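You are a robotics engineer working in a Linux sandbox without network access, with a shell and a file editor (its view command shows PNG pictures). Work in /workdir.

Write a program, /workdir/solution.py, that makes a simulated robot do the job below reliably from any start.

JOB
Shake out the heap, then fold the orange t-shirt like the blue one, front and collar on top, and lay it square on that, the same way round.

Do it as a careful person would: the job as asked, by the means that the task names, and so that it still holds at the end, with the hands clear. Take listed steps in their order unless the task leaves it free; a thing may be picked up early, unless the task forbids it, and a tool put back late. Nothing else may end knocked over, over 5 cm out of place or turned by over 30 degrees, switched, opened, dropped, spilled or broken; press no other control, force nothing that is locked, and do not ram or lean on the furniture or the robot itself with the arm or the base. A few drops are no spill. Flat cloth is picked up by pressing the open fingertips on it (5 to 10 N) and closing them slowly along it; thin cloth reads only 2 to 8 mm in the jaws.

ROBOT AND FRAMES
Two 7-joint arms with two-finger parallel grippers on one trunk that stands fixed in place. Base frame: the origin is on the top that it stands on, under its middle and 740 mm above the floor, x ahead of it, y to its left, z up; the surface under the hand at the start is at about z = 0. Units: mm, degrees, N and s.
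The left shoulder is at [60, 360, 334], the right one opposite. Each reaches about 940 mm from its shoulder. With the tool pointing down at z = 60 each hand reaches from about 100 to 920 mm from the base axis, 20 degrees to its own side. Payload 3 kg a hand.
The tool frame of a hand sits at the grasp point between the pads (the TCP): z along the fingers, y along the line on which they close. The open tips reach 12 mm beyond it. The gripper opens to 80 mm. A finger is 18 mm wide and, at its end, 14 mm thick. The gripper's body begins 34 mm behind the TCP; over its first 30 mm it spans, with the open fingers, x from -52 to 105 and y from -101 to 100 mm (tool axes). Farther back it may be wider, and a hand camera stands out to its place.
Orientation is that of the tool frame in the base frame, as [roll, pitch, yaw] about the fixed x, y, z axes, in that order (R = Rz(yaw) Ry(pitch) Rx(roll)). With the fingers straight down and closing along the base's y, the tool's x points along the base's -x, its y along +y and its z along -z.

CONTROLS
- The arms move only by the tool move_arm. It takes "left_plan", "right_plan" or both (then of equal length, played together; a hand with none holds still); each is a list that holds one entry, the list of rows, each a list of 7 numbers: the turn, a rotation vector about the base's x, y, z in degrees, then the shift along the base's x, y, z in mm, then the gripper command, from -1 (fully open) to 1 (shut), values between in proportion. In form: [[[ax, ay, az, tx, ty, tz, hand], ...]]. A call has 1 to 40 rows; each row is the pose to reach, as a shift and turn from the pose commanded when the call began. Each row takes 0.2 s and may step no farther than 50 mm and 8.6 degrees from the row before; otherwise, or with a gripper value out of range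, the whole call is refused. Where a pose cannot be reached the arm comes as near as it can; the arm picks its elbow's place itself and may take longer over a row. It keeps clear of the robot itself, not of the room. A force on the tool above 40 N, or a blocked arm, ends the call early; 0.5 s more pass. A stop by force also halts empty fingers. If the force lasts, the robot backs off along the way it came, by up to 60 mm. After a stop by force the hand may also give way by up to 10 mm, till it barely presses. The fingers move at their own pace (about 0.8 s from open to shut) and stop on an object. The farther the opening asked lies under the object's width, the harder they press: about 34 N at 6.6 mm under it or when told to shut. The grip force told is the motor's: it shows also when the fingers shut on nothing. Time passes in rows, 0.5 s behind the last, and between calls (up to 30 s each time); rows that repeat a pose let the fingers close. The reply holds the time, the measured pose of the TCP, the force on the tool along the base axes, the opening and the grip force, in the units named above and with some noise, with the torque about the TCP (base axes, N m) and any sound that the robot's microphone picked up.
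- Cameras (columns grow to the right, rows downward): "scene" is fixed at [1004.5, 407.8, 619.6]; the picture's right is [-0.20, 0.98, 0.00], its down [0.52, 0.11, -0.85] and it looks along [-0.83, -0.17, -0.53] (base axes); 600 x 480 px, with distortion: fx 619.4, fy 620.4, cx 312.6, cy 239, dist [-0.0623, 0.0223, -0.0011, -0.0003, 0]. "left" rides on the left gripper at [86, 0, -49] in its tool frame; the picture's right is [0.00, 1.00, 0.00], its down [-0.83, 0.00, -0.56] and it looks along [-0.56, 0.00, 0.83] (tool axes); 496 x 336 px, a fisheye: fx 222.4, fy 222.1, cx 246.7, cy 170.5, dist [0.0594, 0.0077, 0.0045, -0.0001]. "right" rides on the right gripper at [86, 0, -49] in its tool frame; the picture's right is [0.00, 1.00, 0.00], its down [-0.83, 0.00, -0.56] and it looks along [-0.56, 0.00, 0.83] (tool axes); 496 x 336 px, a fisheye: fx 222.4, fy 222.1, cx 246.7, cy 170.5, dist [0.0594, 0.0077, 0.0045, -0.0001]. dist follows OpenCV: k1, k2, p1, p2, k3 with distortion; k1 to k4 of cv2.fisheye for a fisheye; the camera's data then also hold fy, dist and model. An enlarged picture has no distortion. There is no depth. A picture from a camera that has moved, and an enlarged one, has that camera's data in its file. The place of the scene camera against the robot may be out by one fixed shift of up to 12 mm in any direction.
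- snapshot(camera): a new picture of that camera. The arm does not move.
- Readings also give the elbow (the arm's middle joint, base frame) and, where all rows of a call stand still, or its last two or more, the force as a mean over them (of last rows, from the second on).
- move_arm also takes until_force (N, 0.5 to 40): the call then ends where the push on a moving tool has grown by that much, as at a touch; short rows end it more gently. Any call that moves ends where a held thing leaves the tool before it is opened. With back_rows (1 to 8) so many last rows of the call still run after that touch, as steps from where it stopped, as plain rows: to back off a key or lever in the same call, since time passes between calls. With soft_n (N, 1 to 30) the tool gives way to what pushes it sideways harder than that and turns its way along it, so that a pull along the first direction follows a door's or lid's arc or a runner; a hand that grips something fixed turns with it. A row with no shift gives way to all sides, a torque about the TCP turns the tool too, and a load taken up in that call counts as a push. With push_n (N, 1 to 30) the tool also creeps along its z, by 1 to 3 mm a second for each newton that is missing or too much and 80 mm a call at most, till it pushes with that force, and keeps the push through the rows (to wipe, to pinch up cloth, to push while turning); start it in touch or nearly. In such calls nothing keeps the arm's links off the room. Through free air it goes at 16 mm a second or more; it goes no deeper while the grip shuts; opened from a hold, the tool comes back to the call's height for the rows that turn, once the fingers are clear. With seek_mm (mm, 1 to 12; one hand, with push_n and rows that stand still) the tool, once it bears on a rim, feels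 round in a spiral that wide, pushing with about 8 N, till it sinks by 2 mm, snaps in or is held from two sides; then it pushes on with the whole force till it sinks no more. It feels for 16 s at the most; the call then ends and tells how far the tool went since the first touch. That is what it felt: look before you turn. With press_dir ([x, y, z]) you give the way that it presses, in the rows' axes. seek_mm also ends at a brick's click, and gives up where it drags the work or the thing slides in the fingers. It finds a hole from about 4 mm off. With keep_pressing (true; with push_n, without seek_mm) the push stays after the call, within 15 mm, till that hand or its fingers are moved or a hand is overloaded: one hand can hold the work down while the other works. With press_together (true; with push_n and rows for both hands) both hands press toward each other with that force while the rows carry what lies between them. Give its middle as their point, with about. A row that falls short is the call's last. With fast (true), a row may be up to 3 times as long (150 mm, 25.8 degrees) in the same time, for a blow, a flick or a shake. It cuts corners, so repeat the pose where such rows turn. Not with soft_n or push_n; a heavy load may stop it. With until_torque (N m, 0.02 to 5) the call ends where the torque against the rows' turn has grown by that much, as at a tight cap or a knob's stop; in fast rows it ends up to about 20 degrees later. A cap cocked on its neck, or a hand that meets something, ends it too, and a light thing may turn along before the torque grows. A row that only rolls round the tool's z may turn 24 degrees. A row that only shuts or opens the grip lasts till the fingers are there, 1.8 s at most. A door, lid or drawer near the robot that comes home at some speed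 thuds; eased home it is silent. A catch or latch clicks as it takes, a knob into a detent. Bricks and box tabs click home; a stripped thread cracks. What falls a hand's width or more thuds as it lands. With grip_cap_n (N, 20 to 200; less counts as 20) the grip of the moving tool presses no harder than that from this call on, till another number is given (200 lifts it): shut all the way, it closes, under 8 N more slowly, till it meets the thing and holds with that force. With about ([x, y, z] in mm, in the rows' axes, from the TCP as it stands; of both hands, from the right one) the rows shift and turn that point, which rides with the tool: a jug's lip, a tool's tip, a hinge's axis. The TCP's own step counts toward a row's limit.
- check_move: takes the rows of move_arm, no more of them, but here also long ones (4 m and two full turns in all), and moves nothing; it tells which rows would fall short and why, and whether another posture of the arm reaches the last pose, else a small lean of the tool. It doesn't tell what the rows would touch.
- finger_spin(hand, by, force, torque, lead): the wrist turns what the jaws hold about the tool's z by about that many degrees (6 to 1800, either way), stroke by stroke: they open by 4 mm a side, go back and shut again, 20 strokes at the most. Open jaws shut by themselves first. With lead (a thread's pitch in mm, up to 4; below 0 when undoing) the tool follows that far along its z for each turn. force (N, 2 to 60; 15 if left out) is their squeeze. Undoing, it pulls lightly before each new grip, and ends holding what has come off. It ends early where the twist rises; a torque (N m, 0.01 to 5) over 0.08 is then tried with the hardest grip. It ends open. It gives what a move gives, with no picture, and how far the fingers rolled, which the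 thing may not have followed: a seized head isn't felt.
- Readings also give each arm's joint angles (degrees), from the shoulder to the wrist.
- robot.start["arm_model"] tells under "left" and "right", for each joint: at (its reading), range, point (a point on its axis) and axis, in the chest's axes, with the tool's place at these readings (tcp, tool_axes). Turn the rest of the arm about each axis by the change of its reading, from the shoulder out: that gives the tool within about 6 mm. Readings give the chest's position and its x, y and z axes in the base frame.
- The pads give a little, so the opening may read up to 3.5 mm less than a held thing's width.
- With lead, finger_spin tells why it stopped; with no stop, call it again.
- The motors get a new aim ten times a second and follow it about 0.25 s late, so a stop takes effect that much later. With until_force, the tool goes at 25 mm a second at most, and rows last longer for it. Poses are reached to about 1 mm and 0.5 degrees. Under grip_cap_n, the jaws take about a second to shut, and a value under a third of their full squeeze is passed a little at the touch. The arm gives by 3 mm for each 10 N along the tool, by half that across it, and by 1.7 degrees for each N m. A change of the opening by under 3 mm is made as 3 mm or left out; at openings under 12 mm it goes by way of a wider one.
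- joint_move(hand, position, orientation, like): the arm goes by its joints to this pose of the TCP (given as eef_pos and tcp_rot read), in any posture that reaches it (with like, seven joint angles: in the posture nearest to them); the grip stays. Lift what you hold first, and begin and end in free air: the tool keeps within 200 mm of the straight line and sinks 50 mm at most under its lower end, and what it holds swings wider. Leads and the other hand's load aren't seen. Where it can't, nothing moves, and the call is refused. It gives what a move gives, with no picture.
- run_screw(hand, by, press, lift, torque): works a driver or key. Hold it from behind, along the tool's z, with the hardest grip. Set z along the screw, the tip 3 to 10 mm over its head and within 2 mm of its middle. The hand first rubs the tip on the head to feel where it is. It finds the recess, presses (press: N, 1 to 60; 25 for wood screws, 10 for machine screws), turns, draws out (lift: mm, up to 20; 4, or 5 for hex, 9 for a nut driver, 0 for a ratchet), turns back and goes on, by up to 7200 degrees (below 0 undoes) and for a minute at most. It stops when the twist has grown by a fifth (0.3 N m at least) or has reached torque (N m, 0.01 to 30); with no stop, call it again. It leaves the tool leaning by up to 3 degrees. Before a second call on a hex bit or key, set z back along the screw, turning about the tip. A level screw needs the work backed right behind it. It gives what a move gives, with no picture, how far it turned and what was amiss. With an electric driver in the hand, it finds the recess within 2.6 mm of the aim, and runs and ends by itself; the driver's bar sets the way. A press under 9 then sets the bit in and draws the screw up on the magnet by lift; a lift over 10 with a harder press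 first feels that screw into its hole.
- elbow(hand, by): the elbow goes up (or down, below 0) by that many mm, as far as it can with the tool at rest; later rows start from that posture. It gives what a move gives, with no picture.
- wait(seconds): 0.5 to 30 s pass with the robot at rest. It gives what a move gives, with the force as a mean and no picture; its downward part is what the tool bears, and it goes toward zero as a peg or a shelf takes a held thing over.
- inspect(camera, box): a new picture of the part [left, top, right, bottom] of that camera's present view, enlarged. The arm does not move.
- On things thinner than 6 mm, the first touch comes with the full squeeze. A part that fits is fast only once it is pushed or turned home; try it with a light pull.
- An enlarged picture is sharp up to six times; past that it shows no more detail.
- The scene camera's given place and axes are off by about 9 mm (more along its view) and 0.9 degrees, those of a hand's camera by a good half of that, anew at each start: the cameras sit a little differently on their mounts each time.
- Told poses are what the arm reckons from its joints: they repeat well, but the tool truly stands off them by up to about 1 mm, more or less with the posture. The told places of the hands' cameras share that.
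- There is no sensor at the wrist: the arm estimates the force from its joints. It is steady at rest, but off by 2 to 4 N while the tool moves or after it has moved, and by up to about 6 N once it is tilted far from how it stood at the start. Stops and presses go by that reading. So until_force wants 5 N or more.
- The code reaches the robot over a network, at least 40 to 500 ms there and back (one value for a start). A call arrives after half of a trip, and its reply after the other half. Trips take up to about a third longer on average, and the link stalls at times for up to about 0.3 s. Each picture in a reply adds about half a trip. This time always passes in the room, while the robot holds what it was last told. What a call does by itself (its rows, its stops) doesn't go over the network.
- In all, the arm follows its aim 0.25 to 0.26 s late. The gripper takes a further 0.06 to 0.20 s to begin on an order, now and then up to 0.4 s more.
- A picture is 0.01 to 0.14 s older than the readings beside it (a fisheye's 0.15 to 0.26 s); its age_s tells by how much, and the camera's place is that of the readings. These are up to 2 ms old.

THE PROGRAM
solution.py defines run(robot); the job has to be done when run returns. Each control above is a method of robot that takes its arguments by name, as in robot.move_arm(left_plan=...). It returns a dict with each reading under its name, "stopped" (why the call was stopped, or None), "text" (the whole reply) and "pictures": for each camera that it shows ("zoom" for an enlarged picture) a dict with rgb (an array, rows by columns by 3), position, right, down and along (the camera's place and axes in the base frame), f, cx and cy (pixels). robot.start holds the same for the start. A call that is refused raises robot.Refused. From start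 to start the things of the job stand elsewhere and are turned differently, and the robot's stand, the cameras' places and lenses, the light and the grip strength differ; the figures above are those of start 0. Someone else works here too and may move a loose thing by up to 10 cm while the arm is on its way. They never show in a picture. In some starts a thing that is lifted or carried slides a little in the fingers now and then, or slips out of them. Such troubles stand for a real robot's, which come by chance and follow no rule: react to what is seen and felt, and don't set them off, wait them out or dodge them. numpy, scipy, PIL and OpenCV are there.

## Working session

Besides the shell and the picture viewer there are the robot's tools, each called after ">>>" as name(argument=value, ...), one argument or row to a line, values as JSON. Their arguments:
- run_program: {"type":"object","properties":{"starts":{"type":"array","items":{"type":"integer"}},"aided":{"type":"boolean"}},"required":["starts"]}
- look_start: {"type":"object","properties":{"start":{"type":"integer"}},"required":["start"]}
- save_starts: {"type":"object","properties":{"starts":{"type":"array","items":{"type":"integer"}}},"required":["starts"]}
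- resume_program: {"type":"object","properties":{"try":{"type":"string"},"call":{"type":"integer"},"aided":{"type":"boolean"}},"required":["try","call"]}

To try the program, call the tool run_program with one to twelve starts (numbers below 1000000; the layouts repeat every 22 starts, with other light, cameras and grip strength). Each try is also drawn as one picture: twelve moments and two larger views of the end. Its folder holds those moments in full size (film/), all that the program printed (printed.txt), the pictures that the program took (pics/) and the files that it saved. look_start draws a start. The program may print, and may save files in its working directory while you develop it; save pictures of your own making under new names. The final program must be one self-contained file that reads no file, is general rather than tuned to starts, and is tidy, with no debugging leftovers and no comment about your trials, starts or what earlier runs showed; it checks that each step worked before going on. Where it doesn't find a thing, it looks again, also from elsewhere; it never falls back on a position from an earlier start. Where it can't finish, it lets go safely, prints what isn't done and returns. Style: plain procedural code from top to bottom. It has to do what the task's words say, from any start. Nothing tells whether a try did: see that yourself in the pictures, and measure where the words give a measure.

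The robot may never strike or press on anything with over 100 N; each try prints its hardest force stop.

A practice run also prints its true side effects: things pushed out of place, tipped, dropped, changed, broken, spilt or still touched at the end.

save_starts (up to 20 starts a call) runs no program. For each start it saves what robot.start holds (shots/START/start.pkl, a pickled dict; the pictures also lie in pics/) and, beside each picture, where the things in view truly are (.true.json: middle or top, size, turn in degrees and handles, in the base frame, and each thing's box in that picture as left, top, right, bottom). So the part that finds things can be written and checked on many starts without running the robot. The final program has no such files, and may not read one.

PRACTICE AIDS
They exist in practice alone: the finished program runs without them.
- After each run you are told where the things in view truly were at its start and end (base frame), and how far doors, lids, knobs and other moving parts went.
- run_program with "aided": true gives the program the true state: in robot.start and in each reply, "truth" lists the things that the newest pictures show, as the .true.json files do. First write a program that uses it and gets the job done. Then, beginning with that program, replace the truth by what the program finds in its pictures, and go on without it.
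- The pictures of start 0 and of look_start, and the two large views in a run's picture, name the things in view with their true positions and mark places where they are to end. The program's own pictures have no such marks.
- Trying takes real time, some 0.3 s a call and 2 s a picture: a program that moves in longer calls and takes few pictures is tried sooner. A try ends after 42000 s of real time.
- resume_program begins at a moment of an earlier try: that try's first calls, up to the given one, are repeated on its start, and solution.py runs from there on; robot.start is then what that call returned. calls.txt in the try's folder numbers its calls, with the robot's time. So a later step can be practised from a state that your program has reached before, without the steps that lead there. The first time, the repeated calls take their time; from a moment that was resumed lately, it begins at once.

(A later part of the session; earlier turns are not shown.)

```bash
cd /workdir; cat dev/parts/4_*.py dev/parts/5_*.py
```

```text
# ---------------------------------------------------------------- handling cloth

def holding(hands, middle, z, angle, span=0, roll=10):
    """Poses of shut hands that stand span apart along angle, with their cameras outward.

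    The wrists of hands that are close together roll apart, unless the arm is bent too sharply for that.
    """
    poses = {}
    for h in hands:
        outward = SIDE[h] * heading(angle)
        p = middle + outward * span / 2
        lean = (len(hands) == 2) * (np.asarray(span) < 200) * np.clip((abs(p - SHOULDER[h]) + z - 390) / 8, 0, roll)
        poses[h] = pose(p, np.maximum(z, height(p, 5) + 22), angle - 90 - 90 * SIDE[h], outward * lean)
    return poses


def descent(h, grip, opening, inward, levels):
    """Poses so far above a pinch, with the jaws open and the finger on the inward side over the grip."""
    p = flat(grip) - inward * opening / 2
    lean = lean_of(leaned(h, pose(p, PINCH_Z, grip[..., 3], lean_of(grip))))
    z = PINCH_Z + 0.15 * abs(lean) + scene["pile_top"] * (off_pile(p) < -5)
    return pose(p[..., None], z[..., None] + levels, grip[..., 3:4], lean[..., None], opening)


def pinch_room(grips, opening, inward=0):
    return room({h: descent(h, grip, opening, inward, [135, 60, 0]) for h, grip in grips.items()}).min(-1)


def holds(h, least=0.7):
    return h in shut_hands() and least < now["reply"][h + "_opening"]


def check_hold(hands):
    for h in hands:
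        if not holds(h):
            raise RuntimeError(f"the {h} hand holds no cloth")


def pinch(grips, opening, inward=0, least=1.5):
    """Presses the open fingertips on the cloth and shuts them slowly; the one on the inward side stands still."""
    above = {h: descent(h, grip, opening, inward, [135, 42]) for h, grip in grips.items()}
    middle = np.mean([flat(p) for p in [*grips.values(), *(now[h] for h in shut_hands())]])
    aside = {h: unit(flat(grip) - middle) * over(150 - abs(flat(grip) - middle)) for h, grip in grips.items()}
    if pinch_room(grips, opening, inward) < -8:
        raise RuntimeError("no room for the pinch")
    travel({h: way[0] + pose(aside[h], 0, 0) for h, way in above.items()})
    go(above, 100)
    gaps = np.r_[np.linspace(opening, 12, 5), 0, 0]
    for h, grip in grips.items():
        on_pile = above[h][1, 2] > 80
        way = descent(h, grip, opening, inward, [25, 20, 15, 10, 6, 4, 2] + [0, -2, -4] * int(on_pile))
        deeper = 0
        for _ in range(3):
            go({h: way}, may_stop=True, anyway=True, until_force=9 if on_pile else 12)
            z = max(way[-1, 2] - 2, now["reply"][h + "_eef_pos"][2] - 2.2) - deeper
            go({h: pose(flat(grip) - inward * gaps / 2, z + (gaps == 0), grip[3], lean_of(way[-1]), gaps)}, may_stop=True, anyway=True)
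            if holds(h, least) or z > way[6, 2] + 14:
                break
            deeper += -1 if now["reply"]["stopped"] else 0.6
            go({h: pose(flat(now[h]), now[h][2] + np.array([4, 4, 4]), grip[3], lean_of(now[h]), opening)}, anyway=True)
    check_hold(grips)


def let_go(hands, toward, opening, stroke=0, climb=0):
    """Opens with one finger standing still, strokes the cloth's edge flat and rises."""
    shifts = toward * (opening * np.array([0.25] + [0.5] * 6) + stroke * np.array([0, 0, 0, 0.5, 1, 1, 1]))
    rises = np.array([0, 0, 0, climb / 2, climb, 50, 110])
    gaps = opening * np.array([0.5] + [1] * 6)
    keep = [0, 1, 2, 3, 4, 5, 6] if stroke > 20 else [0, 1, 2, 4, 5, 6] if stroke else [0, 1, 2, 5, 6]
    go({h: pose(flat(now[h]) + shifts, now[h][2] + rises, now[h][3], lean_of(now[h]), gaps)[keep] for h in hands}, anyway=True)


def rise(h):
    """Lifts an open hand off the cloth, away from the other hand and the trunk."""
    aside = np.r_[0, 70 * heading(np.arange(0, 360, 45))]
    ways = pose(flat(now[h]) + np.outer(aside, [0, 1]), now[h][2] + np.array([45, 120]), now[h][3], lean_of(now[h]), 34)
    go({h: ways[np.argmax(np.minimum(room({h: ways[:, 1]}, now), 70) - abs(aside) / 10)]}, 70, anyway=True)


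def set_down(hands):
    """Lowers what these hands hold, opens them and lifts them clear."""
    ways = {}
    for h in hands:
        low = min(now[h][2], height(flat(now[h])) + 45)
        lean = unit(lean_of(now[h])) * min(abs(lean_of(now[h])), 12) * (abs(flat(now["left"] - now["right"])) < 200)
        ways[h] = pose(flat(now[h]), low, now[h][3], lean, np.array([0, 34, 34, 34]))
    if ways:
        if room(rows_through(ways, 45), now).min() < 0:
            travel({})
        go(ways, anyway=True)
    for h in ways:
        rise(h)


def lift(goals, speed):
    """Peels the held shirt off what it lies on and takes it to these poses. It must not drag over the pile."""
    start, end = (np.mean([flat(poses[h]) for h in goals]) for poses in (now, goals))
    along, choices = scene["shirt"] - start, []
    for peel in (1.2, 0.8, 0.4, 0) if off_pile(start + along * np.arange(3)).min() < -10 else (0.4, 0):
        middle = start + peel * along * np.array([0.2, 0.75, 1, 0.5, 0]) + (end - start) * np.array([0, 0, 0, 0.5, 1])
        for share in np.array([[0, 0.1, 0.4, 0.7, 1], [0.2, 0.7, 1, 1, 1]]):
            ways = {}
            for h, goal in goals.items():
                first, last = flat(now[h]) - start + 1e-6, flat(goal) - end + 1e-6
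                ways[h] = now[h] + np.outer(share, goal - now[h])
                z = now[h][2] + (goal[2] - now[h][2]) * np.array([0.15, 0.5, 1, 1, 1])
                ways[h][:, :3] = in_space(middle + first * (last / first) ** share, z)
            choices.append((min(room(rows_through(ways, speed), now)[1:].min(), -2), ways))
    go(max(choices, key=lambda c: c[0])[1], speed)
    check_hold(goals)


def push_pile(goal):
    """Slides the pile toward this frame by one push of open fingers, low against a side. False if it is there already."""
    pile, miss = scene["pile"], local(scene["pile"], goal[0])
    if abs(miss) <= PILE_SLACK:
        return False
    ahead = 1j ** round(np.angle(miss, deg=True) / 90)
    far = (miss / ahead).real
    share = np.r_[0, 0, 0, np.linspace(0, 1, 4), 1, 1]
    middle = place(pile, share * ahead * (far + 1j * np.clip((miss / ahead).imag, -far / 4, far / 4)))
    turn = share * np.clip(np.angle(goal[1] / pile[1], deg=True), -far / 6, far / 6)
    behind = 103 + 9 * abs(ahead.real) + np.array([35, 25, 25, 0, 0, 0, 0, 25, 45])
    z = np.array([140, 40, 21, 21, 21, 21, 21, 21, 140])
    back, choices = -ahead * pile[1] * heading(turn), []
    for h, (facing, lean) in itertools.product(HANDS, ((1, 22), (-1, 12))):
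        easy = np.angle(pile[0] - SHOULDER[h], deg=True) - 45 * SIDE[h]
        yaw = easy + np.angle(facing * back[0] / heading(easy), deg=True) + turn
        way = pose(middle + behind * back, z, yaw, lean * back, 80)
        spare = min(room({h: way + pose(0, 45, 0)}).min(), 25)
        effort = awkward(h, flat(way) + 6 * lean_of(way)).max() / 3 + abs(pile[0] - SHOULDER[h]) / 100
        choices.append((spare + lean - 5 * over(-spare) - effort, spare, h, way))
    _, spare, h, way = max(choices, key=lambda c: c[0])
    if spare < -8:
        raise RuntimeError("no room to push the pile")
    travel({h: way[0]})
    scene.setdefault("home", pile)
    go({h: way[1]}, anyway=True)
    go({h: way[2:-1]}, 12, anyway=True)
    scene["pile"] = middle[-1], pile[1] * heading(turn[-1])
    go({h: way[-1]}, anyway=True)
    return True


def recover(keep_hold):
    """After a hitch: opens the hands and lifts them clear. One that holds the shirt up may keep it."""
    now["reply"] = now["robot"].wait(seconds=0.5)
    take_bearings(HANDS)
    keeper = [h for h in HANDS if keep_hold and holds(h) and now[h][2] > 120][:1]
    holders = [] if keeper else list(filter(holds, HANDS))
    for h in HANDS:
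        try:
            if h in keeper:
                scene["shirt"] = flat(now[h])
            elif h not in holders and (now[h][6] == 0 or now[h][2] < 120):
                go({h: pose(flat(now[h]), now[h][2] + np.zeros(3), now[h][3], lean_of(now[h]), 34)}, anyway=True)
                rise(h)
            if h == HANDS[-1]:
                set_down(holders)
        except (RuntimeError, now["robot"].Refused) as hitch:
            print("while letting go:", hitch)


# ---------------------------------------------------------------- choosing places

def awkward(h, p):
    """How hard it is for this hand to work at p."""
    reach = abs(p - SHOULDER[h])
    cramped = over(310 - reach) + 2 * over(280 - reach) + 3 * over(260 - abs(p - SHOULDER[OTHER[h]]))
    return cramped + over(reach - 680) + over(170 - np.real(p))


def pair_cost(frame, spot):
    """How hard it is to work with the left hand at this spot of the frame and the right one opposite."""
    askew = abs(np.angle(frame[1], deg=True))
    return awkward("left", place(frame, spot)) + awkward("right", place(frame, np.conj(spot))) + askew / 4


def crowding(frame, half, mind_pile=True):
    """The cost of a cloth of this half outline reaching onto the pile, against the arms or over the table's edge."""
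    free = [-outside(scene["table"], GRID) - 5] + [abs(GRID - s) - 105 for s in SHOULDER.values()]
    free += [off_pile(GRID) - 15] * mind_pile
    rim = even_outline(mirrored(half))[0]
    points = place((frame[0][:, None], frame[1][:, None]), np.r_[rim[::4], (rim[::12] + rim.mean()) / 2, rim.mean()])
    depth = over(-value_at(np.min(free, 0), points)).max(1)
    return 5 * depth + depth**2 / 4


def spots(xs, ys, angles, lengths=0):
    """Every combination of a place, a direction and a length."""
    return [a.ravel() for a in np.meshgrid(xs[:, None] + 1j * ys, heading(angles), lengths)]


def cheapest(cost, margin):
    """The index of the cheapest candidate that leaves the arms room (margin gives that)."""
    for chunk in np.argsort(cost)[:1600].reshape(-1, 40):
        spare = margin(chunk)
        if spare.max() > 6:
            return chunk[np.argmin(cost[chunk] + over(20 - spare) + 1e4 * (spare <= 6))]
    raise RuntimeError("no room to lay the shirt")


# ---------------------------------------------------------------- shaking out

def shake_and_lay(hands, frame, laid, cost, drop, span=0, halt=999):
    """Lifts the held shirt, shakes it and lays its free end out flat; the hands keep their hold.

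    The cheapest of the candidates is taken and given back: frame is where the free end comes to lie,
    pointing away from the hands, laid is how far they have room to draw back and drop how high they begin.
    """
    def way(k):
        away, far = frame[1][k, None], laid[k, None]
        back = np.minimum(far, [-20, -65, 25, -20, 5, 110, halt, 999])
        z = (drop + 0 * laid)[k, None] - back + [95, 95, 95, 50, 0, 0, 0, 0]
        z[..., -1] = 30 if halt < 999 else 45
        spans = span - over(span - HEM_SPAN) * np.array([0, 0, 0, 0, 0, 0.7, 1, 1])
        angle = pair_angle(away * (1j if len(hands) == 2 else -SIDE[hands[0]]))
        return holding(hands, frame[0][k, None] - away * back, z, angle, spans)

    k = cheapest(cost, lambda k: (room(way(k), PARK) + [0, 10, 10, 0, 0, 0, 0, 0]).min(-1))
    ways = way(k)
    scene["lay"] = None, None
    travel({})
    lift({h: p[0] for h, p in ways.items()}, 90)
    go({h: p[[2, 1] * 3 + [0] * 5] for h, p in ways.items()}, 135)
    go({h: p[3:-1] for h, p in ways.items()})
    scene["shirt"] = frame[0][k] - frame[1][k] * min(laid[k], 300) / 2
    check_hold(hands)
    return (frame[0][k], frame[1][k]), laid[k]


def lay_in_line(h):
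    """Lays the shirt that hangs from this hand in a line, with its lowest tip toward the other hand."""
    end, away, laid = spots(np.arange(160, 401, 20), SIDE[h] * np.arange(20, 261, 20),
                            -90 * SIDE[h] + np.arange(-45, 46, 7.5), 270)
    frame = (end + away * laid, away)
    cost = crowding(frame, [100 + 70j, -300 + 70j]) / 2 + 2 * awkward(OTHER[h], place(frame, 66)) + awkward(h, end) / 2
    cost += abs(frame[0] - 280 + 50j * SIDE[h]) / 3
    return shake_and_lay([h], frame, laid, cost, TIP_DROP)[0]


def toward_trunk(lengths, aside):
    """Candidates for a lay with both hands that ends before the trunk: frames, lengths and costs."""
    end, away, laid = spots(np.arange(110, 321, 15), np.arange(-aside, aside + 1, 15), np.arange(-45, 46, 7.5), lengths)
    return (end + away * laid, away), laid, lengths.max() - laid + 0.15 * pair_cost((end, away), 130j)


def look_ahead(lay):
    """What the two hands that hold the shirt see of its laid end, each on its side; the strip between is filled in."""
    q, hand = local(lay, GRID), local(lay, flat(now["left"]))
    grid = place(lay, q.real + 1j * np.where(q.imag > 0, 1, -1) * np.maximum(abs(q.imag), 45))
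    left, right = (from_above(corrected(p), height(grid) + 4, grid) for p in snap(HANDS))
    colours = np.where(q.imag[..., None] * hand.imag > 0, left, right)
    colours[q.real < hand.real + 25] = np.nan
    return find_shirt(colours)


def lay_by_tips(span):
    """Lays out what hangs below the two held tips; gives the frame of that and what the hands see of it."""
    frame, laid, cost = toward_trunk(np.array([120, 135, 150]), 90)
    cost += crowding(frame, [28, 28 + 150j, -90 + 170j, -190 + 170j]) + pair_cost(frame, -30 + 128j)
    cost += 2 * abs(np.angle(frame[1], deg=True)) + abs(frame[0].imag) / 2
    lay = shake_and_lay(HANDS, frame, laid, cost, TIPS_DROP, span)[0]
    return lay, look_ahead(lay)


def lay_way(frame, size=205):
    """The two hands' way that lays the folded shirt of this length on a pile in this frame, collar first."""
    origin, direction = np.asarray(frame[0])[..., None], np.asarray(frame[1])[..., None]
    along = size / 2 + 5 - (size - 15) * np.array([0, 0, 0.32, 0.64, 0.9, 1])
    z = scene["pile_top"] + size * np.array([1, 0.71, 0.65, 0.48, 0.24, 0]) + [55, 0, 0, 0, 0, 27]
    return holding(HANDS, origin + direction * along, z, pair_angle(direction / 1j), 2 * GRIP_ASIDE + 2, 15)


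def hem_lays():
    """Candidates for a lay by the hem (frames, lengths, costs and drops), and where the best one needs the pile.

    The shirt lies either clear of the pile or with its neck on the pile's middle.
    The cost tells how well the hands will then get at sleeves, hem, waist and pile.
    """
    frame, laid, cost = toward_trunk(np.arange(HEM_ROOM - 45, HEM_ROOM + 1, 15), 180)
    half, pile = [-55, 8 + 72j, -35 + 195j, -85 + 220j, -170 + 195j, -250 + 145j], scene["pile"]
    cost += pair_cost(frame, -160 + 62j) + pair_cost(frame, -40 + 62j) - 0.4 * (HEM_ROOM - laid)
    cost += sum(4 * over(315 - abs(place(frame, -328 + 62j * SIDE[h]) - SHOULDER[h])) for h in HANDS)
    for sleeve in (-102 + 170j, -102 - 170j):
        cost += np.minimum(*(awkward(h, place(frame, sleeve)) for h in HANDS))
    beside = crowding(frame, half) + 1.3 * over(35 - off_pile(frame[0])) + 20 * over(3 - room(lay_way(pile)).min())
    turned = -heading(np.clip(np.angle(-pile[1], deg=True), -62, 62))
    slide = abs(place(frame, 15) - pile[0])
    upon = crowding(frame, half, False) + PILE_COST + slide / 2 + 3 * over(400 * abs(turned - pile[1]) - slide - 20)
    upon += (slide > PILE_SLACK) * (SLIDE_COST + 10 * over(outside(scene["table"], place(frame, 15)) + 85))
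    best = np.argsort(cost + np.minimum(beside, upon))[:400]
    frame, on_pile = (frame[0][best], frame[1][best]), (upon < beside)[best]
    grips = holding(HANDS, place(frame, -332 + 12 * on_pile), 0, pair_angle(1j * frame[1]), 2 * GRIP_ASIDE)
    cost = (cost + np.minimum(beside, upon))[best] + 5 * over(8 - pinch_room(grips, 28, frame[1]))
    cost += on_pile * 10 * over(10 - room(lay_way((place(frame, 15), turned))).min(-1))
    needed = (place(frame, 15)[cost.argmin()], turned) if on_pile[cost.argmin()] else pile
    return (frame, laid[best], cost, HEM_DROP + scene["pile_top"] * on_pile), needed


def lay_by_hem(grips, inward, lays):
    """Takes the hem's corners and lays the whole shirt out with its collar away from the robot."""
    pinch(grips, 28, inward)
    lay, laid = shake_and_lay(HANDS, *lays, HEM_SPAN, 220)
    taut = HEM_DROP - 22 - 0.7 * height(place(lay, -35), 5)
    back = min(laid - 12, taut)
    ends = holding(HANDS, place(lay, -np.array([back, laid])), 30, pair_angle(1j * lay[1]), HEM_SPAN)
    for h, (end, last) in ends.items():
        lean = lean_of(leaned(h, last))
        ends[h] = pose(flat(end), 20 + 0.42 * abs(lean), end[3], lean)
    go(ends)
    let_go(HANDS, -lay[1], 24, min(laid - 12 - back, 48))
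    scene["lay"] = "by the hem", lay


def best_grip(h, spot, inward):
    """A grip for this spot, across the inward direction if there is room for that, and its margin."""
    grips = holding([h], spot, 0, GRIP_ANGLES)
    spare = pinch_room(grips, 40)
    k = np.argmax(np.minimum(spare, 20) - abs(GRIP_ANGLES - 90) / 30 + 5 * abs((heading(GRIP_ANGLES) / inward).real))
    return {h: grips[h][k]}, spare[k]


def take(hands, spot, inward):
    """Pinches this spot with the first of these hands that has room; gives that hand."""
    for h in hands:
        grip, spare = best_grip(h, spot, inward)
        if spare > 0:
            pinch(grip, 40)
            return h
    raise RuntimeError("the shirt is out of reach")


def just_inside(shirt, tip):
    """A spot on the cloth just inside this point of its outline, and the direction that leads there."""
    inward = unit(GRID[shirt["mask"] & (abs(GRID - tip) < 45)].mean() - tip)
    return tip + 24 * inward, inward


def outermost(shirt, frame, around, outward, within):
    """The outline's outermost point near this place of the frame."""
    points = local(frame, shirt["edge"][0])
    return shirt["edge"][0][np.argmax((points / outward).real - 100 * over(abs(points - around) - within))]


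def best_fit(shirt, model, directions):
    frame = fits(shirt["edge"], model, directions, 1)[0]
    return matched(shirt["edge"], model, frame).mean(), frame


def face_up(shirt, around):
    return np.sum(abs(shirt["print"] - around) < 70) * CELL**2 > 600


def edge_along(shirt, frame, start, direction):
    """How far the cloth reaches from a point of the frame in this direction."""
    steps = np.arange(0, 400.0)
    on_cloth = value_at(shirt["mask"], place(frame, start + direction * steps))
    return steps[on_cloth.argmin()]


def pair_grips(shirt, frame, asides, inset):
    """Grips for both hands at these places across the frame, just inside the far edge, and their inward direction."""
    left, right = (place(frame, 1j * s - 70 - inset + edge_along(shirt, frame, 1j * s - 70, 1)) for s in asides)
    return holding(HANDS, (left + right) / 2, 0, pair_angle(left - right), abs(left - right)), 1j * unit(left - right)


def hem_fit(shirt, lay):
    return best_fit(shirt, pattern(HEM), lay[1] * heading(np.arange(-36, 37, 3)))


def flat_hem(shirt, lay):
    """The grips for the hem's corners and their inward direction, if the hem lies flat there; else None."""
    share, frame = hem_fit(shirt, lay)
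    if share < 0.8 or area(shirt["mask"]) < 39000:
        return None
    asides = [side * (np.clip(edge_along(shirt, frame, -24, 1j * side), 125, 160) - 18) for side in (1, -1)]
    grips, inward = pair_grips(shirt, frame, asides, 32)
    return (grips, inward) if pinch_room(grips, 28, inward) > -3 else None


def nearest_first(spot):
    return sorted(HANDS, key=lambda h: awkward(h, spot) + abs(spot - SHOULDER[h]) / 20)


def take_tip(shirt, merit):
    """Takes the shirt by the point of its outline with the most merit, if that is a sound place to pinch."""
    points, normals = shirt["edge"]
    inside = points - 24 * normals
    unsound = over(outside(scene["table"], points) + 30) + 3 * over(40 - abs(off_pile(inside) - 5))
    unsound += np.minimum(*(awkward(h, inside) for h in HANDS))
    luck = now["dice"].uniform(0, 1 + 40 * scene["hitches"], len(points))
    spot, inward = just_inside(shirt, points[np.argmax(merit - unsound + luck)])
    take(nearest_first(spot), spot, inward)


def take_sleeve(shirt, frame, crosswise):
    """Takes the shirt that lies in this frame by a sleeve. Taken crosswise, it will come to lie the other side up."""
    choices = []
    for h in HANDS:
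        side = 1j * SIDE[h] * (-1 if crosswise else 1)
        spot, inward = just_inside(shirt, outermost(shirt, frame, -120 + 185 * side, side, 70))
        choices.append((min(best_grip(h, spot, inward)[1], 20) + abs(local(frame, spot).imag) / 5, h, spot, inward))
    _, h, spot, inward = max(choices, key=lambda c: c[0])
    take([h], spot, inward)


def pass_on(h):
    """Lays out the shirt that hangs from this hand and takes its lowest tip. If both then hold a tip, goes on with both."""
    line = lay_in_line(h)
    shirt = glance(line[0])
    if shirt is None:
        raise RuntimeError("the shirt is out of sight")
    tip = outermost(shirt, line, -80, 1, 220)
    spot, inward = just_inside(shirt, tip)
    if local(line, tip).real > -15 and best_grip(OTHER[h], spot, inward)[1] > 0:
        return spread(take([OTHER[h]], spot, inward))
    set_down([h])
    take(nearest_first(spot), spot, inward)


def spread(newest):
    """Trades the two held tips for the corners that hang lowest, till the hem lies flat before the hands."""
    span = TIPS_SPAN
    for trades in range(4):
        lay, shirt = lay_by_tips(span)
        if shirt is None:
            break
        if hem_fit(shirt, lay)[0] > 0.75:
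            set_down(HANDS)
            return scene.update(lay=("by two tips", lay))
        points = local(lay, shirt["edge"][0])
        corner = np.argmax(points.real + 0.55 * abs(points.imag) - 9 * over(-105 - points.real))
        h = HANDS[int(points[corner].imag < 0)]
        spot, inward = just_inside(shirt, shirt["edge"][0][corner])
        if trades == 3 or best_grip(h, spot, inward)[1] <= 0:
            break
        set_down([h])
        newest = take([h], spot, inward)
        between = np.hypot(TIPS_DROP + points[corner].real - 24, span / 2 + abs(points[corner].imag))
        span = np.clip(between - 30, 200, TIPS_SPAN)
    set_down([OTHER[newest]])
```

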